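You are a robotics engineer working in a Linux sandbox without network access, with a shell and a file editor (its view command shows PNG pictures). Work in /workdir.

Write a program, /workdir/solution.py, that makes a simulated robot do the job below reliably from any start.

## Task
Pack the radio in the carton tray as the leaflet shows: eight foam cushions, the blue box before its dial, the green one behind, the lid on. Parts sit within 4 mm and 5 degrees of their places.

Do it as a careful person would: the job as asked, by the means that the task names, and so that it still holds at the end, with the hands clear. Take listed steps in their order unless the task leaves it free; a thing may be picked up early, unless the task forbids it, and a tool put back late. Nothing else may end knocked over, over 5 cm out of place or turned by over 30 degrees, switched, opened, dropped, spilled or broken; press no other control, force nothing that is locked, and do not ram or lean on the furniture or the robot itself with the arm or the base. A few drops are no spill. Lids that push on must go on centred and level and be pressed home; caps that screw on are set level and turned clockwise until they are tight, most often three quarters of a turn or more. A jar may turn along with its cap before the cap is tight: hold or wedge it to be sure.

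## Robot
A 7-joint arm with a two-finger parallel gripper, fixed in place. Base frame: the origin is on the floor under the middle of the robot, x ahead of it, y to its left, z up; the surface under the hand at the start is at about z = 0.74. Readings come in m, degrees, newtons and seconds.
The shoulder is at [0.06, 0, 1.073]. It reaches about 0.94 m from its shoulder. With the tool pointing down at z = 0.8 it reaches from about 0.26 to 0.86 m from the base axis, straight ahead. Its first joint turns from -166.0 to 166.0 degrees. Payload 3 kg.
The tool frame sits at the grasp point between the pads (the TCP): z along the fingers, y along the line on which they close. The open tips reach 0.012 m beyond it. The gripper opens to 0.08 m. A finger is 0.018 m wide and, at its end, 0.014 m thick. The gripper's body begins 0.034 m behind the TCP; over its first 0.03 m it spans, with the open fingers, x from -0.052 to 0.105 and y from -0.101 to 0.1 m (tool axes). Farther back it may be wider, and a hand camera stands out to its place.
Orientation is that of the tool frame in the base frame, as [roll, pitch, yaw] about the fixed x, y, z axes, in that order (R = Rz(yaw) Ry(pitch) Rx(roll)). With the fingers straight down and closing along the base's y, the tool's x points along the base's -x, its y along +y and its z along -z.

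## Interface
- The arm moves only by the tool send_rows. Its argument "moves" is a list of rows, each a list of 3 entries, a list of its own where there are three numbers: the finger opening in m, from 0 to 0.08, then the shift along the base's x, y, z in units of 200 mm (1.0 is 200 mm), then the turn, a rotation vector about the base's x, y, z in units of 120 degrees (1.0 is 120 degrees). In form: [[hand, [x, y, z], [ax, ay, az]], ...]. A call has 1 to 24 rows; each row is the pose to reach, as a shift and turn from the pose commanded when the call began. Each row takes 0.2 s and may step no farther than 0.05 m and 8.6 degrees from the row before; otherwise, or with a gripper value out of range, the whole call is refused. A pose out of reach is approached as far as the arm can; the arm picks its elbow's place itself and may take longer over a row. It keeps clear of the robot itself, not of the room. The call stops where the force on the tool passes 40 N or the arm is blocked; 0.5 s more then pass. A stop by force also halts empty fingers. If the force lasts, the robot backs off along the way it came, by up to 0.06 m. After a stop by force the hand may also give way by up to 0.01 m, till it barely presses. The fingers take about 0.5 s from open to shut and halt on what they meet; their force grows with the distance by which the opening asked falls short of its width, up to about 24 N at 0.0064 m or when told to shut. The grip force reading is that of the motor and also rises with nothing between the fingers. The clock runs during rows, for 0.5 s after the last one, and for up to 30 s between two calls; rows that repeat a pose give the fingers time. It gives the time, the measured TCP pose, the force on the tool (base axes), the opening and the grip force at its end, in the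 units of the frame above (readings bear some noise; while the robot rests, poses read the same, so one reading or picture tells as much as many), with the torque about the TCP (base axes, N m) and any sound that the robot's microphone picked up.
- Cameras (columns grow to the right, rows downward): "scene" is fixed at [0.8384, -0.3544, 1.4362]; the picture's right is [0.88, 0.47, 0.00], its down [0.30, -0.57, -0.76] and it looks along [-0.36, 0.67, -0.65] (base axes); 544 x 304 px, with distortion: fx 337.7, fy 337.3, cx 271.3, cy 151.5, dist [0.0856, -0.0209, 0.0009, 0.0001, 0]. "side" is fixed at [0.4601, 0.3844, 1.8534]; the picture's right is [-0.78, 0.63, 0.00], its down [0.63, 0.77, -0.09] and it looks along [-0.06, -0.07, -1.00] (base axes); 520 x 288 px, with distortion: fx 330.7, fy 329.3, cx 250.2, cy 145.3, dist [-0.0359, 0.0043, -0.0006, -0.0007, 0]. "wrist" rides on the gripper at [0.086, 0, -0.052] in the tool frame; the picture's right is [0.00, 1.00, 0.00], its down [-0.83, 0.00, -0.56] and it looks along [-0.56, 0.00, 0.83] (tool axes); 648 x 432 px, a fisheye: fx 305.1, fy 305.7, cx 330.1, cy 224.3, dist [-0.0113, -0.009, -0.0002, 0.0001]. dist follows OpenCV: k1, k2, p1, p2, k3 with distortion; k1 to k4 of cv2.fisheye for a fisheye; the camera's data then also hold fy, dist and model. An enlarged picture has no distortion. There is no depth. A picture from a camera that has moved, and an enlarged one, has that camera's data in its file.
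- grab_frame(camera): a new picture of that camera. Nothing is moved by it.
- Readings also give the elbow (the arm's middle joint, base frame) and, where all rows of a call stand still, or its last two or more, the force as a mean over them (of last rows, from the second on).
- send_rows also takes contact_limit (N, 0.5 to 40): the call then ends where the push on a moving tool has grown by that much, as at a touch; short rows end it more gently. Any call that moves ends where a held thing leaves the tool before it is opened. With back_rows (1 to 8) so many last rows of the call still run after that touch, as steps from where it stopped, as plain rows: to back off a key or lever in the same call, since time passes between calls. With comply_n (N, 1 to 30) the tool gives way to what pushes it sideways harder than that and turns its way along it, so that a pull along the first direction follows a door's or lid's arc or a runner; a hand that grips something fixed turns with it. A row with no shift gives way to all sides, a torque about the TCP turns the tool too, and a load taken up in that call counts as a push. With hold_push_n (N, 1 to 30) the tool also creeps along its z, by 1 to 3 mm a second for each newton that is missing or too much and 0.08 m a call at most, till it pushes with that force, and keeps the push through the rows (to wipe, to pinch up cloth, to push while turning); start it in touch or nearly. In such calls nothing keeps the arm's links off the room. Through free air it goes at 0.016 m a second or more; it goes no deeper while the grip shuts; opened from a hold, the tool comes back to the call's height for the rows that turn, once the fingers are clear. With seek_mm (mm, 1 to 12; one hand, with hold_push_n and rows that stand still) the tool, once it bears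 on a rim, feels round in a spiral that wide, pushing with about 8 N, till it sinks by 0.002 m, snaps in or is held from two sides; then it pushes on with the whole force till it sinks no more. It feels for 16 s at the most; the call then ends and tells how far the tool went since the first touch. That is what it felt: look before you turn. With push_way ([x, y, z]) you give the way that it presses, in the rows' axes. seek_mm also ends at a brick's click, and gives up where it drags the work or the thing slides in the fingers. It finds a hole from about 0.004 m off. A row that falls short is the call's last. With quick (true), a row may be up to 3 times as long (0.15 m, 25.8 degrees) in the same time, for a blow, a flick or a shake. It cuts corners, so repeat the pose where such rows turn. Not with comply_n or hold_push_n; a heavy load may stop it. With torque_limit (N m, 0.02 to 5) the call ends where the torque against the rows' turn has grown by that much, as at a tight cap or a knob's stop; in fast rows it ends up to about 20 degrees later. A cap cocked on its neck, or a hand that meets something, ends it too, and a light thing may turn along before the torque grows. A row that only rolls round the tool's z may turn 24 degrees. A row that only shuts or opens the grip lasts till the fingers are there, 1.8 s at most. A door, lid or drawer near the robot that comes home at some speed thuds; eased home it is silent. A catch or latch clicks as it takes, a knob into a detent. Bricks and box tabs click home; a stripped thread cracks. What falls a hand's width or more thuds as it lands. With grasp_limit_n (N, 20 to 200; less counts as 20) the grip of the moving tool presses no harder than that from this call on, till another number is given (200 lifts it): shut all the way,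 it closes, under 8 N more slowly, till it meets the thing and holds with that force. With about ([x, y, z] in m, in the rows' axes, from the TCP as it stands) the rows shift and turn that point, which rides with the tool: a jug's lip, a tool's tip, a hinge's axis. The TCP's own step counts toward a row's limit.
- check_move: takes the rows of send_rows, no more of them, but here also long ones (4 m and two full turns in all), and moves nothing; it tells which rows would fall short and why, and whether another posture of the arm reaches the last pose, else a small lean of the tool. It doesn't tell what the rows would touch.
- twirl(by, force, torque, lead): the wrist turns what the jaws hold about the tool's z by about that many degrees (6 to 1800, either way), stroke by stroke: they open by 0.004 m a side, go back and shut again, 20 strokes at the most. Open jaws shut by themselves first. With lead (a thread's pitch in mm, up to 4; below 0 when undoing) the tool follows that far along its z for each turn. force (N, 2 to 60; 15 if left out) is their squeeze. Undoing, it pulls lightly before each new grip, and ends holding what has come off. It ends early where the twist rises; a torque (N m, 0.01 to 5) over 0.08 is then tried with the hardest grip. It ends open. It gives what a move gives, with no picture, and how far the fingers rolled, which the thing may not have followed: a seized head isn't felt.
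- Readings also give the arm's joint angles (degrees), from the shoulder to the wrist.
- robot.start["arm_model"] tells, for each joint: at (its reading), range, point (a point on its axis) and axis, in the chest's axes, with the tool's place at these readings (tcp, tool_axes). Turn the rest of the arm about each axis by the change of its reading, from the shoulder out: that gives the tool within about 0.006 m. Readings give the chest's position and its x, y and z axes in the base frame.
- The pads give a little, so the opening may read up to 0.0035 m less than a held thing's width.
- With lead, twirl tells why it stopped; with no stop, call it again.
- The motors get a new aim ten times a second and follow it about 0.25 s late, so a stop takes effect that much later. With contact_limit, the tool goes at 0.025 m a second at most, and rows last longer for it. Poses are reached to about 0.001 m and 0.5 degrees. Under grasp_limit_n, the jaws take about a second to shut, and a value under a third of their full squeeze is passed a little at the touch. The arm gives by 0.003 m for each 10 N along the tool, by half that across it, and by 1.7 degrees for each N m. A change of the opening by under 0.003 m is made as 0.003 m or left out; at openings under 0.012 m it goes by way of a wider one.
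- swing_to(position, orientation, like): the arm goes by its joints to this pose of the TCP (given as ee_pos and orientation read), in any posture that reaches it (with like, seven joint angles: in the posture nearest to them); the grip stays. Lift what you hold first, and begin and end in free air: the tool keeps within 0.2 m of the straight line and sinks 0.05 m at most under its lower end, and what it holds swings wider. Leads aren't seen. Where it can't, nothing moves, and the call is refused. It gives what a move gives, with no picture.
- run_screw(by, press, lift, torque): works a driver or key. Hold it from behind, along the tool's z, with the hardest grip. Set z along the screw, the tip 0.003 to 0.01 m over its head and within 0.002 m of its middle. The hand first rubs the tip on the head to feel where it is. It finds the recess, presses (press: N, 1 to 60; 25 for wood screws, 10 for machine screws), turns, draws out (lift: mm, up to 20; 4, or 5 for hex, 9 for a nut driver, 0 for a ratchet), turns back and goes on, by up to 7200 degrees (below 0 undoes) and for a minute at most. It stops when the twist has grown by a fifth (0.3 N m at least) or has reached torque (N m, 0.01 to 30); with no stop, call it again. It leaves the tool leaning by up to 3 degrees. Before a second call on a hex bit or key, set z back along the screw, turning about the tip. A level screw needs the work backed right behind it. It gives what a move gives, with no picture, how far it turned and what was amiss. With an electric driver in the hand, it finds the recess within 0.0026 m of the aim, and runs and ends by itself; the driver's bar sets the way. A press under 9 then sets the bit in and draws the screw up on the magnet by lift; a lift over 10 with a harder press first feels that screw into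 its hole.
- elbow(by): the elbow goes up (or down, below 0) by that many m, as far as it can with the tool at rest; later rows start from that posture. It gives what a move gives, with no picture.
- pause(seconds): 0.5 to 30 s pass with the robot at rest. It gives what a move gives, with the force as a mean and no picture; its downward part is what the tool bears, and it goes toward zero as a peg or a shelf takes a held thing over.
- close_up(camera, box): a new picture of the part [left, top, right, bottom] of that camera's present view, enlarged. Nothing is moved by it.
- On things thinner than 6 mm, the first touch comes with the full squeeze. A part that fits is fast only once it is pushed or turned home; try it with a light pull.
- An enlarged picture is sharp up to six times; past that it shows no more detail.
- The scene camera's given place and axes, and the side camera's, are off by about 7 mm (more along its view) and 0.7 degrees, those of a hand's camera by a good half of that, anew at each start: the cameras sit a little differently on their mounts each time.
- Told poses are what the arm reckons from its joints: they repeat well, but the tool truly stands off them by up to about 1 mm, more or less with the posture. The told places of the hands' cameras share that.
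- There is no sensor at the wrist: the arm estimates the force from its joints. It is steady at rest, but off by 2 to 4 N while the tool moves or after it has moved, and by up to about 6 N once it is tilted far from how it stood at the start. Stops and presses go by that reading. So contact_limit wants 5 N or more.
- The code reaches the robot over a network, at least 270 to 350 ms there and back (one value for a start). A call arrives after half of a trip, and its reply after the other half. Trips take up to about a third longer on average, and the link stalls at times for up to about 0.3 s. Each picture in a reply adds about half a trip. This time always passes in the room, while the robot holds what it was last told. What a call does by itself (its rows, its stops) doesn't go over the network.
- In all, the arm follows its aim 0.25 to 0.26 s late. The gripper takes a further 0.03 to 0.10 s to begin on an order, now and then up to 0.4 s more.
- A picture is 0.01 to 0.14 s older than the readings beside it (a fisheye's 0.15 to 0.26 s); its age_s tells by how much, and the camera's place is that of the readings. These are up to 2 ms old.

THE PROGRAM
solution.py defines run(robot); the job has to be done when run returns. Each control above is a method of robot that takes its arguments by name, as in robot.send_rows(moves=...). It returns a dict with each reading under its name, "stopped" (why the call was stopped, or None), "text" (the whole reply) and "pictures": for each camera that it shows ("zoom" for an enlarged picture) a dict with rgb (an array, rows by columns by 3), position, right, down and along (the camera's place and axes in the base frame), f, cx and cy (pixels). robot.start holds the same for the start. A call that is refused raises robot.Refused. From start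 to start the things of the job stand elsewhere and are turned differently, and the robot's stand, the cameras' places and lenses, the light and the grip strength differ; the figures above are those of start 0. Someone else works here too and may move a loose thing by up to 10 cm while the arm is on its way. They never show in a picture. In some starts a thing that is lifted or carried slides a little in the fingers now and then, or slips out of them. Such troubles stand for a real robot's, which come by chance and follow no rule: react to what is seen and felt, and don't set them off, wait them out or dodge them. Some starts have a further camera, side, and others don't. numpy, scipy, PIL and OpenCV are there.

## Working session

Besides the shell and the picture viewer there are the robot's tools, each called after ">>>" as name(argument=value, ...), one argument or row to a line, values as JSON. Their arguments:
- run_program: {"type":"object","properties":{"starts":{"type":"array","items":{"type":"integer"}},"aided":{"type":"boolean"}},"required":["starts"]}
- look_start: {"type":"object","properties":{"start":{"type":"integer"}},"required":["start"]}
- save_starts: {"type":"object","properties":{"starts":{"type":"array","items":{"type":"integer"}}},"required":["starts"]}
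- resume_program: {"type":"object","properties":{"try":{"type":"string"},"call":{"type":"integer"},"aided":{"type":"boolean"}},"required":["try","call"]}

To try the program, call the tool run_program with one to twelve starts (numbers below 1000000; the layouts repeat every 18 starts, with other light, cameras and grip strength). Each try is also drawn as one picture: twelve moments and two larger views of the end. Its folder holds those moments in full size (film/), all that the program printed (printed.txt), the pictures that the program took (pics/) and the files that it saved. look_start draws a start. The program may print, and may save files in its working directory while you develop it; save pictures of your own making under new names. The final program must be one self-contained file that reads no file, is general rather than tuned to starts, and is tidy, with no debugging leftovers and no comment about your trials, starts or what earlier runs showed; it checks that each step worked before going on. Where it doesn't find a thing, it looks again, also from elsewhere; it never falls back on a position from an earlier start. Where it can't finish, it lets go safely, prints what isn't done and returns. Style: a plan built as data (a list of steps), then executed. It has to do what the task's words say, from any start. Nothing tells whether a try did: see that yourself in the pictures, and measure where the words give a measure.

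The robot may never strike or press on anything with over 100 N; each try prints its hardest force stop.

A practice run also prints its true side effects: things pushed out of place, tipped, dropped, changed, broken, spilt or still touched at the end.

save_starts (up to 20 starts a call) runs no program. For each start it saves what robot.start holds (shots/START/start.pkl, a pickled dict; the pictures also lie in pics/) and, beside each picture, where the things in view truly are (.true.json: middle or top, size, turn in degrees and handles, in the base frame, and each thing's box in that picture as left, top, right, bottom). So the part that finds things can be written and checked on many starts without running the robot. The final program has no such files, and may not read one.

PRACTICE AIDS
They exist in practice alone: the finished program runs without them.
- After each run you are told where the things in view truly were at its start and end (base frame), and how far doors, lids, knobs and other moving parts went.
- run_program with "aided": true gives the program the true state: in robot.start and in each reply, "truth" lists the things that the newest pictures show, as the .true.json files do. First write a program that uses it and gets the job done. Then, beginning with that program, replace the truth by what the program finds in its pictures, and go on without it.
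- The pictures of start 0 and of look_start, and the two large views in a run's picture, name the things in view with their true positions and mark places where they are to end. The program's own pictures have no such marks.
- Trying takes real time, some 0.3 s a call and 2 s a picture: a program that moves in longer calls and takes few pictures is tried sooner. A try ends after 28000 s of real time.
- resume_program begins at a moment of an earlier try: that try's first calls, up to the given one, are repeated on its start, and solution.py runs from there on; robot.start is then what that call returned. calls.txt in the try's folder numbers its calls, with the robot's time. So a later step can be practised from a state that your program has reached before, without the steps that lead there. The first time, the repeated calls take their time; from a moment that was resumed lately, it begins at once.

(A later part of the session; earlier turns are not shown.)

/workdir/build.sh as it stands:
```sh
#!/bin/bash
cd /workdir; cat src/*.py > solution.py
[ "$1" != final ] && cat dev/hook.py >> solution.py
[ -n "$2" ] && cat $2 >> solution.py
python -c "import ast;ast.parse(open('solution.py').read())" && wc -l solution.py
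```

```bash
cd /workdir && grep -v "is_seated\|see_group\|  err" runs/089_start2002/log.txt | cut -c1-200
```

```text
[1 0s] STEP 1 high cushion 4
[5 864s]   v2+3 inspect highx1 0.81/154 moved [-0.5  1.6  0.2][-1.7  0.2  1.7] vs [-0.2  0.3  0.2] yaw -39.2 tilt 13.8/100
[5 864s] CHOOSE high (-70.1, 45.1, 52, 270) None
[5 864s] DRAGGED from high [488.8 588.3 770.2] tilt 14
[5 864s] DRAGGED to False [488.8 588.3 770.2] lean 10
[5 864s] DRAGGED from high [488.8 588.3 770.2] tilt 14
[7 888s] STOP row 2: touch [471.6 600.5 816.4] F [1.9, -1.7, -2.1] w 0.0
[9 895s] DRAGGED to True [448.2 679.7 770.2] lean 30
[13 905s] STEP 2 high cushion 4
[17 916s]   v6+7 inspect highx1 0.00/298 moved [-15.4  18.8   2.7][-0.3 -0.1 86.2] vs [-21.4  64.9  -4.4] yaw 11.1 tilt 13.7/0
[24 932s]   v8 discover_level lowx1 0.77/130 moved [0.9 0.5 2.7][ 0.1 -0.1  0.9] vs [ 0.7 -0.1 -1.3] yaw -0.1 tilt 0.2/0
[24 932s]   v8 discover_level lowx1 0.30/158 moved [ 1.  -0.2  2. ][-0.  -0.  -3.3] vs [ 36.9 124.   -2. ] yaw -40.3 tilt 0.0/0
[24 932s]   v8 discover_level highx1 0.37/150 moved [ 2.6  5.2 -2.7][ 0.1  0.  93.6] vs [63.9 98.3 -1.7] yaw -30.4 tilt 0.1/0
[24 932s]   v8 discover_level lowx1 0.25/148 moved [14.9 -4.7  0.1][-0.  -0.  -5.3] vs [178.4 128.2   1.1] yaw -33.3 tilt 0.0/0
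[24 932s]   v8 discover_level lowx1 0.21/217 moved [0.3 8.9 1.7][-0.  -0.   1.1] vs [156.  176.4   2.7] yaw -20.9 tilt 0.1/0
[24 932s]   v8 discover_level highx1 0.38/134 moved [-0.8  1.6  1.4][-0.  0.  1.] vs [-25.4   2.2  -2.6] yaw 0.0 tilt 0.1/0
[24 932s]   v8 discover_level highx1 0.38/157 moved [16.2 -3.  -0.9][  -0.1    0.  -179.6] vs [ 76.6 102.    0.1] yaw -27.6 tilt 0.0/0
[24 932s]   v8 discover_level highx1 0.37/149 moved [8.1 0.1 1.9][ -0.1  -0.1 -91.4] vs [187.   99.9   2.9] yaw 36.6 tilt 0.1/0
[24 932s]   v8 discover_level highx1 0.17/150 moved [-6.9  2.3  2.5][  0.    0.  -92.7] vs [-226.   -79.7    3.5] yaw -0.7 tilt 0.0/0
[24 932s]   v9 discover_level lowx1 0.71/190 moved [1.6 1.  2.4][0.1 0.1 1. ] vs [ 0.5  0.3 -1.6] yaw 0.0 tilt 0.1/0
[24 932s]   v9 discover_level lowx1 0.71/190 moved [19.1 12.6  1.4][  0.   -0.  -94.9] vs [ 0.9  0.6 -2.6] yaw 0.1 tilt 0.0/0
[24 932s]   v9 discover_level highx1 0.18/116 moved [-7.1  1.4 -5.2][-0.1  0.  89.8] vs [165.6 224.4  -9.2] yaw -37.2 tilt 0.1/0
[24 932s]   v9 discover_level lowx1 0.42/148 moved [-0.5  1.7  0.3][ 0.1 -0.   0.9] vs [126.2 290.8  -3.7] yaw -36.1 tilt 0.1/0
[24 932s]   v9 discover_level lowx1 0.00/0 moved [ 0. -0.  0.][0. 0. 0.] vs [ 76.8 -16.    1. ] yaw 2.0 tilt 0.0/0
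[24 932s]   v9 discover_level lowx1 0.71/190 moved [ 14.8 -10.    2.2][   0.1   -0.  -172.9] vs [ 0.6  0.4 -1.8] yaw 0.1 tilt 0.1/0
[24 932s]   v9 discover_level lowx1 0.00/0 moved [0. 0. 0.][0. 0. 0.] vs [ 76.8 -16.    1. ] yaw 2.0 tilt 0.0/0
[24 932s]   v9 discover_level highx1 0.13/149 moved [ 1.9 -1.7 -0.1][-0.  -0.   2.5] vs [-307.7  248.    -4.1] yaw -40.5 tilt 0.0/0
[24 932s]   v9 discover_level highx1 0.33/116 moved [ 4.3  0.3 -1.3][ -0.    0.  -88.5] vs [69.3 95.5 -0.3] yaw -14.5 tilt 0.0/0
[24 932s]   v9 discover_level lowx1 0.00/0 moved [0. 0. 0.][0. 0. 0.] vs [ 68.8 -25.    1. ] yaw 2.0 tilt 0.0/0
[24 932s]   v9 discover_level highx1 0.36/79 moved [-0.1  1.7  3. ][-0.  -0.  94.3] vs [89.3 34.7  4. ] yaw -29.7 tilt 0.0/0
[24 932s]   v9 discover_level highx1 0.29/109 moved [-5.4 -0.6  3.4][  0.   -0.1 -10.2] vs [126.6 216.6   4.4] yaw -8.2 tilt 0.1/0
[24 932s]   v10 discover_level lowx1 0.68/217 moved [0.8 1.2 2.9][-0.  -0.   1.3] vs [ 0.2  0.7 -1.1] yaw 0.3 tilt 0.0/0
[24 932s]   v10 discover_level lowx1 0.21/155 moved [-1.9 21.2  4.2][ 0.  -0.   2.2] vs [ 83.5 104.2   5.2] yaw -1.8 tilt 0.0/0
[24 932s]   v10 discover_level highx1 0.34/116 moved [18.2  0.5 -2.9][  0.  -0. 173.] vs [126.7 175.6  -1.9] yaw 1.0 tilt 0.0/0
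[24 932s]   v10 discover_level highx1 0.09/149 moved [-0.8  5.5 -1.2][ -0.    0.  -88.5] vs [-236.5  291.3   -5.2] yaw -41.5 tilt 0.0/0
[24 932s]   v10 discover_level lowx1 0.17/168 moved [  2.8 -20.2   3.7][  0.   -0.  -83.8] vs [-278.6  354.8   -0.3] yaw -36.8 tilt 0.0/0
[24 932s]   v10 discover_level highx1 0.17/117 moved [-0.5  1.2 -0.2][   0.     0.1 -179.5] vs [87.8 66.9  0.8] yaw 2.5 tilt 0.0/0
[24 932s]   v10 discover_level lowx1 0.67/217 moved [-0.5  1.1  1.3][   0.1    0.1 -178.6] vs [-0.1  1.2 -2.7] yaw 0.4 tilt 0.1/0
[24 932s]   v10 discover_level highx1 0.34/116 moved [ 1.6 14.5 -0.5][ 0.  0. -1.] vs [125.3 173.5   0.5] yaw 1.0 tilt 0.0/0
[24 932s]   v10 discover_level highx1 0.09/149 moved [ 3.1 -0.6 -1.2][-0.   0.   2.2] vs [-234.5  293.5   -5.2] yaw -34.8 tilt 0.1/0
[24 932s]   v10 discover_level highx1 0.23/149 moved [-0.4  1.   0.4][ 0.  -0.  91.9] vs [-171.9 -107.     1.4] yaw -2.1 tilt 0.0/0
[24 932s]   v10 discover_level highx1 0.37/149 moved [-5.7  1.   4.1][-0.   0.1 -2.1] vs [155.6 118.6   5.1] yaw -18.1 tilt 0.1/0
[24 932s]   v10 discover_level highx1 0.29/117 moved [-1.9  3.6  0.4][   0.     0.1 -174.5] vs [157.1 223.6   1.4] yaw 7.5 tilt 0.1/0
[24 932s]   v10 discover_level highx1 0.41/149 moved [ 8.   2.7 -4.9][  0.1   0.1 -88.4] vs [166.4 171.3  -8.9] yaw -35.4 tilt 0.1/0
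[24 932s]   v8+9+10 adopt lowx1 0.71/537 moved [0.5 0.3 0.4][ 0.3 -0.  -0.3] vs [ 0.3  0.2 -0.7] yaw -0.0 tilt 0.3/0
[24 932s] discover 2 [('lid', [861, 263, 752], 0), ('low', [486, 633, 776], 0)] missing {}
[24 932s] NEAR [448. 680. 770.] [('foam c', [486, 633, 777], 0)]
[28 950s] STEP 3 high cushion 4
[32 961s]   v13+14 inspect lowx1 0.75/396 moved [-0.6 -0.2  0.4][ 0.1  0.4 -0.1] vs [ 0.1  0.6 -0.3] yaw -0.1 tilt 0.5/0
[32 961s]   v13+14 inspect lowx1 0.75/396 moved [ 0.1 -0.1 -0. ][0.1 0.1 0. ] vs [ 0.1  0.7 -0.3] yaw -0.1 tilt 0.2/0
[32 961s] CHOOSE low (-70.1, 45.1, 52, 270) None
[32 961s] TRANSFER low [486. 634. 777.] -> high lean 55 head 72
[34 982s]   v15 pick lowx1 0.88/109 moved [-0.1 -0.8 -0.4][0.1 0.  0. ] vs [-0.7  0.8 -0.7] yaw -0.0 tilt 0.2/0
[37 989s] fingers 0 -> 24.9 F [ 2.6 -4.2  2. ]
[38 991s] SETDOWN [322.2 640.8 750. ] lean 35 head -65
[42 999s]   v16 see_held highx1 0.81/124 moved [2.2 0.  0.7][-0.5 -0.2 -0.5] 
[44 1004s] STOP row 1: touch [322.2 639.7 807.6] F [-0.2, -2.6, -0.4] w 0.0249
[48 1013s] elbow JOINTS [4.5, 27.7, 37.3, 101.2, -10.8, 50.5, -46.6] [0.26, 0.066, 1.322]
[51 1018s] STEP 4 high cushion 4
[55 1031s]   v19+20 inspect highx1 0.73/319 moved [-0.2 -0.7 -0.7][-0.2 -0.1 -0.8] vs [ 0.2  0.3 -0.2] yaw 0.4 tilt 0.3/90
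[55 1031s]   v19+20 inspect highx1 0.73/319 moved [-0.   0.2 -0. ][-0.1 -0.   0. ] vs [ 0.2  0.2 -0.2] yaw 0.4 tilt 0.1/90
[55 1031s] CHOOSE high (-70.1, 45.1, 52, 270) ((0, 2, 41), 'head -65 pitch 0')
[57 1036s]   v21 pick highx1 -0.01/123 moved [-0.6 -0.1  0. ][-0. -0. -0.] vs [-59.4 -62.1  -0.2] yaw 0.3 tilt 0.1/90
[61 1046s] STEP 5 high cushion 4
[65 1059s]   v24+25 inspect highx1 0.00/298 moved [-1.5  2.4 -2.3][ -1.1   1.  179.3] vs [-60.3 -65.   -2.5] yaw -0.3 tilt 1.0/90
[71 1071s]   v26 discover_level highx1 0.66/171 moved [ 1.8 -1.4  3.8][ -0.    0.  -91.7] vs [ 0.3 -0.3 -0.2] yaw -0.7 tilt 0.1/90
[71 1071s]   v26 discover_level lowx1 0.22/148 moved [ 3.9 18.4 -2.4][ 0.1 -0.  -1.9] vs [133.7  55.1  -6.4] yaw -0.9 tilt 0.1/90
[71 1071s]   v26 discover_level highx1 0.15/148 moved [-1.7 -1.6  1. ][ 0.  -0.  -3.3] vs [-273.1  158.1   -3. ] yaw -2.3 tilt 0.0/90
[71 1071s]   v26 discover_level highx1 0.33/149 moved [13.9 -0.2 -2. ][ 0.1  0.1 81.9] vs [-211.1 -188.7   -6. ] yaw -1.1 tilt 0.1/90
[71 1071s]   v26 discover_level lowx1 0.23/134 moved [ 5.1 -1.7 -2.7][-0.1  0.   0.4] vs [50.8 94.5 -1.7] yaw -33.6 tilt 0.1/0
[71 1071s]   v26 discover_level highx1 0.37/150 moved [ 2.6 -3.8  0.1][-0.1 -0.  88.5] vs [-174.  -229.2   -3.9] yaw -0.5 tilt 0.1/90
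[71 1071s]   v26 discover_level highx1 0.66/171 moved [-2.1  1.5  4.3][-0.1 -0.1 88.3] vs [-0.1 -0.4  0.3] yaw -0.7 tilt 0.1/90
[71 1071s]   v26 discover_level highx1 0.37/150 moved [-3.1 -4.1 -6.8][ -0.    0.  -93.1] vs [-208.5 -192.9  -10.8] yaw -2.1 tilt 0.0/90
[71 1071s]   v26 discover_level highx1 0.38/167 moved [-3.4 -1.5 -2.4][-0.   0.1 -8.3] vs [-170.6 -233.4   -6.4] yaw -7.3 tilt 0.1/90
[71 1071s]   v26 discover_level highx1 0.15/149 moved [ 2.2 -1.1  0.2][ 0.   0.  92.7] vs [-273.2  158.7   -3.8] yaw -2.3 tilt 0.0/90
[71 1071s]   v26 discover_level highx1 0.35/147 moved [-3.5 -2.5 -6.2][ 0.   0.1 -7.1] vs [-225.5 -176.2  -10.2] yaw -0.1 tilt 0.1/90
[71 1071s]   v26 discover_level highx1 0.30/86 moved [15.3 -4.4  5.7][-0.   0.  86.1] vs [72.8 28.7  6.7] yaw 40.1 tilt 0.0/0
[71 1071s]   v27 discover_level highx1 0.78/150 moved [0.8 2.5 2.4][-0.  -0.  -0.5] vs [ 0.8  0.6 -1.6] yaw 0.5 tilt 0.1/90
[71 1071s]   v27 discover_level lowx1 0.35/116 moved [-1.  -0.7  0.3][ 0.  -0.   3.3] vs [226.9 196.7  -3.7] yaw -1.7 tilt 0.0/90
[71 1071s]   v27 discover_level lowx1 0.14/148 moved [ 6.  -0.9  0.2][-0.  -0.1  5.9] vs [136.8  17.3  -3.8] yaw 6.9 tilt 0.1/90
[71 1071s]   v27 discover_level lowx1 0.13/76 moved [-11.1 -22.   -4.1][ 0.  -0.  -1.6] vs [50.3 58.5 -3.1] yaw -29.6 tilt 0.0/0
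[71 1071s]   v27 discover_level highx1 0.78/150 moved [-0.9 -0.6  2.3][-0.  -0.1 89.4] vs [ 0.9  0.7 -1.7] yaw 0.4 tilt 0.1/90
[71 1071s]   v27 discover_level highx1 0.13/150 moved [ 1.6 -0.7 -0. ][-0.  -0.  86.5] vs [-265.4  126.6   -4. ] yaw -2.5 tilt 0.0/90
[71 1071s]   v27 discover_level lowx1 0.35/116 moved [-0.2 -0.7 -0.2][0.  0.  3.4] vs [227.4 197.3  -4.2] yaw -1.6 tilt 0.0/90
[71 1071s]   v27 discover_level highx1 0.13/110 moved [-1.3 -0.2  2.1][ 0.  0. -1.] vs [136.4  20.8  -1.9] yaw -0.0 tilt 0.0/90
[71 1071s]   v27 discover_level highx1 0.29/111 moved [14.3  6.3  2.9][  0.1   0.  -82.8] vs [68.7 90.   3.9] yaw -26.8 tilt 0.1/0
[71 1071s]   v28 discover_level highx1 0.72/150 moved [ 0.5 -0.8 -0.4][ -0.    0.  -91.3] vs [-0.   2.5 -4.4] yaw -0.3 tilt 0.0/90
[71 1071s]   v28 discover_level highx1 0.73/150 moved [17.7 19.4  2.8][ 0.1 -0.  88.9] vs [ 0.3  0.4 -1.2] yaw -0.1 tilt 0.1/90
[71 1071s]   v28 discover_level lowx1 0.24/132 moved [-5.1 -5.4 -1.3][-0.  -0.   8.6] vs [-199.2 -137.3   -0.3] yaw -1.4 tilt 0.0/0
[71 1071s]   v28 discover_level lowx1 0.34/148 moved [ 0.5  4.7 -0.8][0.2 0.  2.7] vs [213.4 237.4  -4.8] yaw 9.7 tilt 0.2/90
[71 1071s]   v28 discover_level highx1 0.12/149 moved [-1.7  0.2  0.4][ -0.    0.  -86.5] vs [-184.2  180.9   -3.6] yaw -1.5 tilt 0.0/90
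[71 1071s]   v28 discover_level lowx1 0.17/150 moved [-1.1  4.3  2.9][ 0.  -0.1 -2.2] vs [-194.2 -106.7    3.9] yaw -0.2 tilt 0.1/0
[71 1071s]   v28 discover_level highx1 0.23/116 moved [-8.5  1.5 -4.9][ -0.1   0.  178.7] vs [ 74.2 281.3  -3.9] yaw 6.7 tilt 0.1/0
[71 1071s]   v28 discover_level lowx1 0.16/126 moved [-0.3 -4.1 -2.5][ 0.   0.  -8.2] vs [50.6 78.7 -1.5] yaw -12.2 tilt 0.0/0
[71 1071s]   v28 discover_level highx1 0.73/150 moved [-1.6 -0.6  2.4][ 0.  -0.1 88.9] vs [ 0.3  0.7 -1.6] yaw -0.1 tilt 0.1/90
[71 1071s]   v28 discover_level highx1 0.12/149 moved [ 1.1 -0.1  0.4][0.  0.  3.3] vs [-184.2  180.9   -3.6] yaw -1.7 tilt 0.0/90
[71 1071s]   v28 discover_level highx1 0.36/77 moved [-0.5 -3.3 -0.5][  0.   -0.  172.1] vs [-207.8 -169.     0.5] yaw 0.1 tilt 0.0/0
[71 1071s]   v28 discover_level highx1 0.17/149 moved [ 1.4 -0.5 -1.5][ 0.  -0.  91.4] vs [-236.7  -66.1   -0.5] yaw -2.6 tilt 0.0/0
[71 1071s]   v28 discover_level highx1 0.02/132 moved [-4.2 -3.3 -0.7][ 0.  -0.  87.6] vs [-321.4   47.    -4.7] yaw -1.4 tilt 0.0/90
[71 1071s]   v28 discover_level highx1 0.23/150 moved [ 0.  -5.5 -0.9][  -0.     0.  -179.3] vs [-195.4 -177.8   -4.9] yaw -4.3 tilt 0.0/90
[71 1071s]   v28 discover_level highx1 0.13/149 moved [0.5 1.6 0.6][ 0.   0.  93.3] vs [-156.  -218.3   -3.4] yaw 4.3 tilt 0.0/90
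[71 1071s]   v28 discover_level lowx1 0.34/148 moved [-2.2  1.5 -1.1][0.1 0.  1.8] vs [216.4 235.4  -5.1] yaw 8.8 tilt 0.1/90
[71 1071s]   v26+27+28 adopt highx1 0.72/471 moved [-0.2  0.4  1.3][-0.7 -0.2 -0.5] vs [ 0.6 -0.  -0.4] yaw -0.1 tilt 0.8/90
[71 1071s] discover 2 [('lid', [861, 263, 752], 0), ('high', [384, 703, 777], 1)] missing {}
[71 1071s] NEAR [323. 641. 777.] [('foam c', [383, 703, 777], 90)]
[75 1089s] STEP 6 high cushion 4
[79 1102s]   v31+32 inspect highx1 0.77/319 moved [0.4 0.4 0.4][ 0.5  0.  -0.2] vs [ 0.1  0.2 -0. ] yaw -0.3 tilt 0.4/90
[79 1102s]   v31+32 inspect highx1 0.76/319 moved [-0.1  0.1  0. ][-0.1 -0.1  0. ] vs [ 0.1  0.2 -0. ] yaw -0.3 tilt 0.1/90
[79 1102s] CHOOSE high (-70.1, 45.1, 52, 270) ((0, 2, 41), 'head -64 pitch 0')
[81 1106s]   v33 pick highx1 0.81/123 moved [ 0.  -0.6 -0.3][ 0.1 -0.   0.1] vs [ 0.6  0.6 -0.3] yaw -0.2 tilt 0.1/90
[84 1113s] fingers 0 -> 25.2 F [ 1.2 -1.8  2.1]
[89 1123s]   v34 see_held highx1 0.69/114 moved [ 0.2 -0.3 -0.9][-0.   1.3  0.5] 
[91 1128s] lower True [-0.  -0.1 -0.3][ 0.  -0.1 -0.1] [ 0.9 -1.9  0.4]
[100 1147s] STEP 7 lid
[104 1159s]   v37+38 inspect lidx1 0.74/402 moved [1.7 0.7 9.6][-0.1  0.1 -0.6] vs [-0.2  0.7 -0.3] yaw -0.5 tilt 0.2/0
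[104 1159s]   v37+38 inspect lidx1 0.74/402 moved [0. 0. 0.][-0.   0.1 -0. ] vs [-0.2  0.7 -0.3] yaw -0.5 tilt 0.1/0
[104 1159s] CHOOSE lid (0, 0, 85.5, 0) ((0, 0, 30), 'head -90 pitch -25')
[106 1163s]   v39 pick lidx1 0.86/104 moved [ 0.2 -0.3  0.2][-0. -0.  0.] vs [-0.3  1.1 -0.1] yaw -0.5 tilt 0.1/0
[109 1170s] fingers 0 -> 16.0 F [ 1.7 -3.6 -1.5]
[113 1182s] elbow JOINTS [17.1, 44.3, 28.4, 76.2, 2.1, 65.3, -86.0] [0.3089, 0.1182, 1.2491]
[116 1185s]   v40 see_held lidx1 0.65/84 moved [-0.4 -0.  -0.2][-0.1  0.1  0. ] vs [-0.2  0.1  0.6] yaw -0.1 tilt 0.5/0
[122 1196s] STOP row 2: touch [580.5 499.6 892.1] F [-0.1, 0.6, -0.4] w 0.016
[122 1196s] lower True [0.4 0.7 4.1][ 0.2 -0.  -0. ] [-0.1  0.6 -0.4]
[130 1213s] SCORE low 0.5/0,0.4/0,0.5/0,1.3/0 high 1.1,0.8,0.4,1.8 radio 0.0/0 blue  0.8/0 green 1.4/0 lid 1.0/0
[130 1213s] END real 413 cpu 72
```

```bash
cd /workdir && cat src/30_vision.py; ./build.sh final; awk 'length>120' solution.py | wc -l; python -m pyflakes solution.py 2>&1 | head; grep -n "open(\|pickle\|truth\|debug\|TODO" solution.py
```

```text
# ---------------------------------------------------------------- seeing

Fit = namedtuple("Fit", "parts edges score count change", defaults=[None])
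BLURS = (4.0, 2.0, 1.0)
FEWEST_POINTS = 12
# Points on the grey of the wide open fingers, in the tool's frame, and that grey's red and blue as shares of its green.
GREY_POINTS = np.array([(11, side * y, z) for side in (-1, 1) for y, z in np.linspace((50, -14), (56, -28), 8)]) * MM
GREY = np.array([0.99, 1, 0.955])


def freedom(shift, turn, stretch=1e-5):
    """How far a pose may be off: millimetres along and degrees about each axis, and a share of its width."""
    return np.r_[np.multiply(shift, MM), np.multiply(turn, DEG), stretch]


def sample(image, pixels):
    places = pixels.reshape(-1, pixels.shape[-2], 2).astype(np.float32)
    values = cv2.remap(image, places, None, cv2.INTER_LINEAR, borderMode=cv2.BORDER_REPLICATE)
    return values.reshape(pixels.shape[:-1] + image.shape[2:])


def doubled(normals):
    """Directions at twice their angle, so that opposite ones are alike."""
    return np.stack([normals[..., 0] ** 2 - normals[..., 1] ** 2, 2 * normals[..., 0] * normals[..., 1]], axis=-1)


def hue_of(rgb):
    logs = np.log(rgb + 12)
    return logs[..., [0, 2]] - logs[..., [1]]


def likeness(rgb, shape):
    """1 where the colour is the shape's, falling to 0 for other colours."""
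    hue = hue_of(rgb)
    return np.clip(1 - norm(hue - np.clip(hue, *shape.colour), axis=-1) / 0.06, 0, 1).astype(np.float32)


def grain_of(rgb):
    """The doubled normal of the edge at each pixel: of length 1 at a clear edge, short in a plain area."""
    layers = np.dstack([np.log(rgb.mean(axis=2) + 30), 1.5 * hue_of(cv2.GaussianBlur(rgb, None, 0.8))])
    slopes = np.stack([cv2.Sobel(layers, -1, 1, 0), cv2.Sobel(layers, -1, 0, 1)], axis=-1) / 8
    return doubled(slopes).sum(axis=2) / ((slopes ** 2).sum(axis=(2, 3))[..., None] + 0.015 ** 2)


def told_pose(picture):
    axes = np.column_stack([picture["right"], picture["down"], picture["along"]])
    return pose(picture["position"], Rotation.from_matrix(axes).as_rotvec())


class View:
    """A picture of the wrist camera, which is told to sit at mount on the tool and is off that by skew.

    Colours are judged in a copy of it (balanced) whose cast is undone by the gains.
    """

    def __init__(self, picture, opening, mount, skew, gains=1):
        self.rgb = cv2.GaussianBlur(picture["rgb"].astype(np.float32), None, 0.6)
        self.balanced = np.minimum(self.rgb * gains, 255).astype(np.float32)
        self.focus = np.array([picture["f"], picture["fy"]])
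        self.centre = np.array([picture["cx"], picture["cy"]])
        self.bend = np.r_[picture["dist"][3::-1], 1]
        self.told = told_pose(picture)
        self.camera = self.told @ skew
        self.tool = self.told @ inv(mount)
        self.hand = np.vstack([finger_blocks(opening), HAND[:1]])
        grain = grain_of(self.rgb)
        self.grain = {blur: cv2.GaussianBlur(grain, None, blur) for blur in BLURS}

    def project(self, points, camera=None):
        local = apply(inv(self.camera if camera is None else camera), points)
        angle = np.arctan2(norm(local[..., :2], axis=-1), local[..., 2]).clip(max=1.3)
        return self.centre + self.focus * unit(local[..., :2]) * (angle * np.polyval(self.bend, angle ** 2))[..., None]

    def ahead(self, level):
        """The x and y at which the camera's axis meets that level."""
        eye, along = self.camera[:3, 3], self.camera[:3, 2]
        return eye[:2] + along[:2] * (level - eye[2]) / along[2]

    def shows(self, points, parts=()):
        """Which points are in the picture, hidden neither by the hand nor by one of the parts."""
        pixels = self.project(points)
        shown = ((pixels > 4) & (pixels < np.subtract(self.rgb.shape[1::-1], 5))).all(axis=1)
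        shown &= norm((pixels - self.centre) / self.focus, axis=1) < 56 * DEG
        for frame, blocks in [(self.tool, self.hand)] + [(part.pose, part.shape.blocks) for part in parts]:
            back = inv(frame)
            shown[shown] = ~blocked(apply(back, points[shown]), apply(back, self.camera[:3, 3]), blocks)
        return shown

    def edges(self, part, everything):
        """The part's edge points that are in view; a rounded edge is seen where the line of sight grazes it."""
        points, along, first, second, convex = part.shape.edges
        rays = apply(inv(part.pose), self.camera[:3, 3]) - points
        facing = np.column_stack([(unit(rays) * first).sum(axis=1), (unit(rays) * second).sum(axis=1)])
        outline = convex & (facing.prod(axis=1) < 0)
        outward = unit(np.where(outline[:, None], abs(facing[:, 1:]) * first + abs(facing[:, :1]) * second,
                                first + second))
        seen = outline | (facing.min(axis=1) > 0.05)
        seen &= self.shows(apply(part.pose, points + 0.2 * MM * (first + second)), everything)
        points = apply(part.pose, points + part.shape.rounding[:, None] * (outward - first - second))[seen]
        pixels = self.project(points)
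        ways = unit(self.project(points + MM * along[seen] @ part.pose[:3, :3].T) - pixels)
        blur = 0.5 * part.shape.rounding * ~outline * self.focus[0] / norm(rays, axis=1)
        return points, pixels, ways[:, ::-1] * (1, -1), blur[seen]


def white_balance(view):
    """The gains for red, green and blue that give the open fingers their true grey; glare stays white."""
    greys = sample(view.rgb, view.project(apply(view.tool, GREY_POINTS))) + 1
    gains = GREY / np.median(greys / greys[:, [1]], axis=0)
    return gains / gains.min()


@dataclass
class Sight:
    """Edge points in a view: their pixels, their edges' normals there, and how blurred those are."""
    view: View
    points: np.ndarray
    pixels: np.ndarray
    normals: np.ndarray
    blur: np.ndarray

    def agreement(self, blur=BLURS[-1], shifts=0):
        """For each point, how well the picture has an edge there that runs the right way."""
        return (sample(self.view.grain[blur], self.pixels + shifts) * doubled(self.normals)).sum(axis=-1)

    def snapped(self, reach):
        """The pixels moved across their edges onto the picture's, without those that meet none."""
        steps = np.arange(-reach - 1, reach + 1.1, 0.5)
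        across = self.pixels[:, None] + steps[:, None] * self.normals[:, None]
        ways = self.normals[:, None, ::-1] * (1, -1)
        lines = np.mean([sample(self.view.rgb, across + side * ways) for side in (-3, -1.5, 0, 1.5, 3)], axis=0)
        slope = norm(lines[:, 2:] - lines[:, :-2], axis=-1) / (norm(lines.mean(axis=1), axis=-1)[:, None] + 50)
        before, here, after = slope[:, :-2], slope[:, 1:-1], slope[:, 2:]
        peaks = ((here >= before) & (here > after)) * here * np.exp(-2 * (steps[2:-2] / reach) ** 2)
        best = np.arange(len(peaks)), peaks.argmax(axis=1)
        offsets = steps[2:-2][best[1]] + 0.25 * ((after - before) / (abs(2 * here - before - after) + 1e-9))[best]
        pixels = self.pixels + offsets[:, None] * self.normals
        blur = np.hypot(self.blur, 0.03 / (here[best] + 1e-9))
        met = peaks[best] > 0.01
        return Sight(self.view, self.points[met], pixels[met], self.normals[met], blur[met])

    def shifts(self, move, camera=None):
        return self.view.project(apply(move, self.points), camera) - self.pixels

    def misfit(self, move, camera=None):
        return (self.shifts(move, camera) * self.normals).sum(axis=1) / np.hypot(0.8, self.blur)


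def sights_of(views, parts, others):
    """What each of the views shows of the parts, if that is enough to go by."""
    sights = [Sight(view, *map(np.concatenate, zip(*[view.edges(part, [*parts, *others]) for part in parts])))
              for view in views]
    return [sight for sight in sights if len(sight.points) >= FEWEST_POINTS]


def best_change(errors, spread, first):
    """The change, expected to be of about the size of spread, that makes all errors but the stray ones small."""
    def costs(scaled):
        gaps = errors(scaled * spread)
        return np.r_[np.sign(gaps) * np.sqrt(np.log1p(gaps ** 2)), scaled]

    return least_squares(costs, first / spread, xtol=1e-4, ftol=1e-4, max_nfev=25).x * spread


def search(sights, spread, frame):
    """Tries many changes of pose, ever closer to those that agree best with the pictures."""
    slopes = [(sight, 10 * np.array([sight.shifts(motion(frame, change)) for change in np.diag(spread / 10)]))
              for sight in sights]
    across = np.hstack([(slope * sight.normals).sum(axis=2) for sight, slope in slopes])
    pixels_moved = np.sqrt((across ** 2).mean(axis=1)) + 1e-6
    random = np.random.default_rng(0)
    tries = np.vstack([0 * spread, random.normal(size=(1500, len(spread)))])
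    for blur in np.repeat(BLURS, 2):
        scores = np.hstack([sight.agreement(blur, np.tensordot(tries, slope, 1)) for sight, slope in slopes])
        best = tries[np.argsort(0.003 * (tries ** 2).sum(axis=1) - scores.mean(axis=1))[:30]]
        jitter = random.normal(size=(600, len(spread))) * np.minimum(0.6 * blur / pixels_moved, 0.4)
        tries = np.vstack([best, np.repeat(best, 20, axis=0) + jitter])
    return best[0] * spread


def judge(views, parts, others):
    """Rates parts where they are taken to be, from 0 to 1: by their edges, and by these and their colour (score)."""
    sights = sights_of(views, parts, others)
    if not sights:
        return Fit(parts, 0.0, 0.0, 0)
    colours = []
    for view, part in itertools.product(views, parts):
        skin = apply(part.pose, part.shape.skin)
        shown = view.shows(skin, [*parts, *others])
        colours.extend(likeness(sample(view.balanced, view.project(skin)), part.shape)[shown])
    colour = min(np.mean(colours) / 0.6, 1) if len(colours) > 3 else 1
    agreement = np.concatenate([sight.agreement() for sight in sights])
    return Fit(parts, agreement.mean(), agreement.mean() * colour, len(agreement))


def evidence(found):
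    """Grows with each edge point that the pictures bear out and falls with each that they don't."""
    return (found.score - 0.35) * found.count


def fit(views, parts, others, spread, frame=None):
    """Moves the parts, as one body and by about spread along the frame's axes, to where the pictures have them."""
    frame = parts[0].pose if frame is None else frame
    change = 0 * spread
    for reach in (None, 4, 3, 2):
        back = inv(motion(frame, change))
        sights = sights_of(views, moved(parts, motion(frame, change)), others)
        if sights and reach is None:
            change = search(sights, spread, frame)
        elif sights:
            sights = [sight.snapped(reach) for sight in sights]
            change = best_change(lambda new: np.hstack([sight.misfit(motion(frame, new) @ back) for sight in sights]),
                                 spread, change)
    return judge(views, moved(parts, motion(frame, change)), others)._replace(change=change)


def fit_warily(views, parts, others, spreads, frame):
    """The fit within the first, narrow spread, unless that within the second is clearly better."""
    narrow, wide = [fit(views, parts, others, spread, frame) for spread in spreads]
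    return wide if wide.edges > narrow.edges + 0.03 else narrow


def guises(part):
    """What else a part with this outline could be: a cushion opens up or down, towards any corner."""
    if part.shape in CAPS:
        return [Part(shape, part.pose @ upright(0, 0, 0, turn * 90 * DEG)) for shape in CAPS for turn in range(4)]
    return [part] + [Part(part.shape, part.pose @ upright(0, 0, 0, np.pi))] * (part.shape in LYING)


def recognise(views, part, others, spread):
    """Fits a loose part, then takes the guise that the pictures bear out best."""
    found = fit(views, [part], others, spread)
    likeliest = sorted(guises(found.parts[0]), key=lambda guise: -evidence(judge(views, [guise], others)))
    return max([fit(views, [guise], others, spread / 3) for guise in likeliest[:2]], key=evidence)


def spot(view, shape, count, ground):
    """Likely poses of such a part at that height, found by its top face in a picture redrawn as from above."""
    step = max(shape.size[0] / 45, 2 * MM)
    level = ground + shape.size[2]
    eye, along = view.camera[:3, 3], view.camera[:3, 2]
    extent = np.arange(-1.1, 1.1, step / (eye[2] - level)) * (eye[2] - level)
    x, y = np.meshgrid(*[extent + eye[axis] + along[axis] * (eye[2] - level) for axis in (0, 1)])
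    places = np.dstack([x, y, np.full_like(x, level)])
    blurred = cv2.GaussianBlur(view.balanced, None, 0.3 * step * view.focus[0] / (eye[2] - level))
    above = sample(blurred, view.project(places))
    shown = view.shows(places.reshape(-1, 3)).reshape(x.shape).astype(np.float32)
    grain = cv2.GaussianBlur(grain_of(above), None, 1.0) * shown[..., None]
    layers = [grain[..., 0], grain[..., 1], likeness(above, shape) * shown]

    outline = abs(shape.edges.points[:, 2] - shape.size[2]) < 0.5 * MM
    radius = int(norm(shape.size[:2]) / 2 / step) + 1
    cells = np.dstack([*np.meshgrid(*[np.arange(-radius, radius + 1) * step] * 2), np.zeros((2 * radius + 1,) * 2)])
    yaws = np.arange(0, shape.period, 6 * DEG)
    scores = []
    for yaw in yaws:
        turn = upright(0, 0, 0, yaw)
        columns, rows = (apply(turn, shape.edges.points[outline])[:, :2] / step + radius).round().astype(int).T
        rim = np.zeros(cells.shape[:2] + (2,))
        np.add.at(rim, (rows, columns), -doubled(apply(turn, shape.edges.along[outline])) / outline.sum())
        face = (abs(apply(inv(turn), cells)[..., :2]) < shape.size[:2] / 2 - step).all(axis=-1)
        first, second, colour = (cv2.filter2D(layer, -1, kernel, borderType=cv2.BORDER_CONSTANT)
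                                 for layer, kernel in zip(layers, (rim[..., 0], rim[..., 1], face / face.sum())))
        scores.append((first + second) * colour)
    best, best_yaw = np.max(scores, axis=0), yaws[np.argmax(scores, axis=0)]
    poses = []
    while len(poses) < count and best.max() > 0.12:
        peak = np.unravel_index(best.argmax(), best.shape)
        poses.append(upright(x[peak], y[peak], ground, best_yaw[peak]))
        best[np.hypot(x - x[peak], y - y[peak]) < 0.4 * shape.size[1]] = 0
    return poses


def likely_middles(views, shape, others, random):
    """Points over the table and the others, and their odds of being the middle of a blob of the shape's colour."""
    count = (300, 1000)
    middles = np.dstack([*random.uniform(-0.35, 0.35, (2, *count)), np.full(count, TABLE_Z)])
    middles[..., :2] += random.choice([view.ahead(TABLE_Z) for view in views], count)
    for part in sorted(others, key=lambda part: part.top):
        middles[part.spans(middles, 0) & (random.random(count) < 0.5), 2] = part.top
    middles[..., 2] += shape.size.min() / 2 + random.exponential(0.025, count)
    odds, sightings = np.ones(count), np.zeros(count)
    for view in views:
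        colour = likeness(view.balanced, shape)
        blobs = cv2.GaussianBlur(colour, None, 5) - cv2.GaussianBlur(colour, None, norm(shape.size) * view.focus[0])
        shown = view.shows(middles.reshape(-1, 3), others).reshape(count)
        odds[shown] *= 0.1 + 5 * sample(blobs, view.project(middles))[shown].clip(min=0)
        sightings += shown
    odds = (odds * (sightings > 1) + 1e-9).ravel()
    return middles.reshape(-1, 3), odds / odds.sum()


def spot_fallen(views, shape, others, count):
    """Likely poses of a part that may lie tilted: random tries, the best of which climb to where they fit."""
    points, along, first, second, _ = edges_of(np.array([[-shape.size / 2, shape.size / 2]]), 1)

    def scores(tries, blur):
        turns = Rotation.from_rotvec(tries[:, 3:]).as_matrix().transpose(0, 2, 1)
        places = tries[:, None, :3] + points @ turns
        total = 0
        for view in views:
            rays = view.camera[:3, 3] - places
            seen = np.maximum(((first @ turns) * rays).sum(axis=-1), ((second @ turns) * rays).sum(axis=-1)) > 0
            pixels = view.project(places)
            ways = unit(view.project(places + MM * along @ turns) - pixels)
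            total -= (sample(view.grain[blur], pixels) * doubled(ways) * seen[..., None]).sum(axis=(1, 2))
        return total

    random = np.random.default_rng(0)
    turns = Rotation.random(200000, random_state=random)
    turns = turns[turns.apply((0, 0, 1))[:, 2] > np.cos(55 * DEG)].as_rotvec()
    middles, odds = likely_middles(views, shape, others, random)
    tries = np.hstack([random.choice(middles, len(turns), p=odds), turns])
    best = tries[np.argsort(-np.hstack([scores(some, BLURS[0]) for some in np.array_split(tries, 10)]))[:250]]
    for blur in np.repeat(BLURS, (4, 2, 1)):
        jitter = blur * MM * np.repeat([1, 2.5 / norm(shape.size)], 3) * random.normal(size=(20, len(best), 6))
        tries = best + jitter * np.linspace(0, 1.5, 20)[:, None, None]
        results = scores(tries.reshape(-1, 6), blur).reshape(20, -1)
        best = tries[results.argmax(axis=0), np.arange(len(best))]
    best = best[np.argsort(-results.max(axis=0))]
    poses = []
    while len(poses) < count and len(best):
        poses.append(pose(best[0, :3], best[0, 3:]) @ pose((0, 0, -shape.size[2] / 2)))
        best = best[norm(best[:, :3] - best[0, :3], axis=1) > 15 * MM]
    return poses


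def calibrate(views, tray):
    """The camera's skew on its mount that makes views of the tray from several sides agree."""
    sights = []
    for view in views:
        found = fit([view], [tray], [], freedom((5, 5, 4), (0.5, 0.5, 1.5)))
        if found.score > 0.6:
            sights.append((sights_of([view], found.parts, [])[0].snapped(2), inv(found.parts[0].pose)))
    if len(sights) < 4:
        return None
    level = levelled(tray.pose, TABLE_Z)

    def errors(change):
        skew, tray_pose = pose(change[:3], change[3:6]), level @ upright(*change[6:8], 0, change[8])
        return np.hstack([sight.misfit(tray_pose @ back, sight.view.told @ skew) for sight, back in sights])

    change = best_change(errors, np.r_[freedom((4, 4, 6), (0.5, 0.5, 0.5))[:6], 0.01, 0.01, 3 * DEG], np.zeros(9))
    return pose(change[:3], change[3:6]) if np.median(abs(errors(change))) < 0.8 else None


1528 solution.py
0
python3.13: No module named pyflakes
```

```bash
cd /workdir && cp -r src src_v11 && ./build.sh final && cp solution.py solution_v11_final.py && md5sum solution.py && cat /tmp/ends.py | head -50
```

```text
1528 solution.py
73717178679308e841f8cdb4bc0c262c  solution.py
import numpy as np
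# tray, lows, highs, radio, blue, green, lid : x y yaw
D={
1200:[(492,339,-47),[(507,256,43),(409,359,-47),(476,422,-137),(574,319,133)],[(412,359),(508,257),(478,422),(574,319)],(493,339,133),(538,383,133),(444,294,133),(492,340,133)],
1201:[(539,373,62),[(466,332,-28),(531,457,-118),(613,415,152),(546,289,62)],[(467,333),(614,414),(547,290),(533,457)],(540,373,-118),(482,405,62),(596,342,62),(539,372,61)],
1202:[(512,436,138),[(534,354,48),(429,450,-42),(491,518,-132),(596,422,138)],[(431,450),(535,355),(493,517),(596,422)],(514,436,138),(555,483,138),(469,388,137),(513,435,138)],
1203:[(719,9,-71),[(698,-73,19),(653,61,-71),(740,91,-161),(785,-44,109)],[(700,-73),(740,89),(786,-43),(654,60)],(720,8,-71),(658,-13,-71),(780,30,-71),(719,9,-71)],
1204:[(633,399,-43),[(653,317,47),(550,415,-43),(613,481,-134),(716,383,137)],[(552,415),(654,318),(615,480),(716,383)],(634,399,136),(677,445,136),(588,353,136),(633,399,136)],
1205:[(520,489,-8),[(584,434,82),(444,453,-8),(457,544,-98),(597,526,172)],[(445,455),(585,436),(458,545),(598,526)],(521,490,172),(530,553,-8),(511,426,-8),(521,490,172)],
1206:[(507,378,83),[(453,313,-7),(470,454,-97),(562,443,173),(544,302,83)],[(471,453),(455,313),(561,442),(545,302)],(508,378,83),(571,369,83),(443,385,83),(507,376,83)],
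1207:[(515,425,-25),[(560,354,65),(432,413,-25),(470,496,-115),(598,436,155)],[(560,354),(472,496),(599,436),(433,414)],(516,425,-25),(487,368,-25),(541,483,-25),(516,424,-25)],
1208:[(655,389,-26),[(699,317,64),(571,380,-26),(612,462,-116),(739,399,154)],[(739,400),(614,462),(574,380),(700,317)],(656,390,-26),(627,330,-27),(683,447,-26),(655,389,-26)],
1209:[(474,515,-110),[(406,464,-20),(456,597,-110),(542,565,160),(492,432,70)],[(457,597),(408,465),(542,566),(493,434)],(475,515,70),(534,491,70),(413,537,69),(474,515,69)],
1210:[(581,500,-44),[(600,418,46),(498,516,-44),(561,582,-134),(663,484,136)],[(601,418),(562,581),(663,483),(499,516)],(581,499,-44),(535,453,136),(624,546,136),(580,499,136)],
1211:[(570,312,-25),[(615,241,65),(486,300,-25),(525,383,-115),(654,324,155)],[(616,241),(527,383),(655,323),(489,301)],(571,312,-25),(542,254,-25),(598,369,-25),(571,311,-25)]}
for k,(t,lo,hi,r,b,g,l) in D.items():
    def loc(p,f):
        a=np.radians(f[2]); return np.array([[np.cos(a),np.sin(a)],[-np.sin(a),np.cos(a)]])@(np.array(p[:2])-f[:2])
    e=lambda p,goal: np.linalg.norm(abs(loc(p,t))-goal)
    yaw=max(abs((p[2]-t[2]+45)%90-45) for p in [*lo,r,b,g,l])
    print(k,'low %.1f high %.1f radio %.1f blue %.1f green %.1f lid %.1f yaw %d'%(max(e(p,(71,46)) for p in lo),max(e(p,(71,46)) for p in hi),e(r,(0,0)),e(b,(0,65)),e(g,(0,65)),e(l,(0,0)),yaw),'blue at dial:',loc(b,r)[1]<0)
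```

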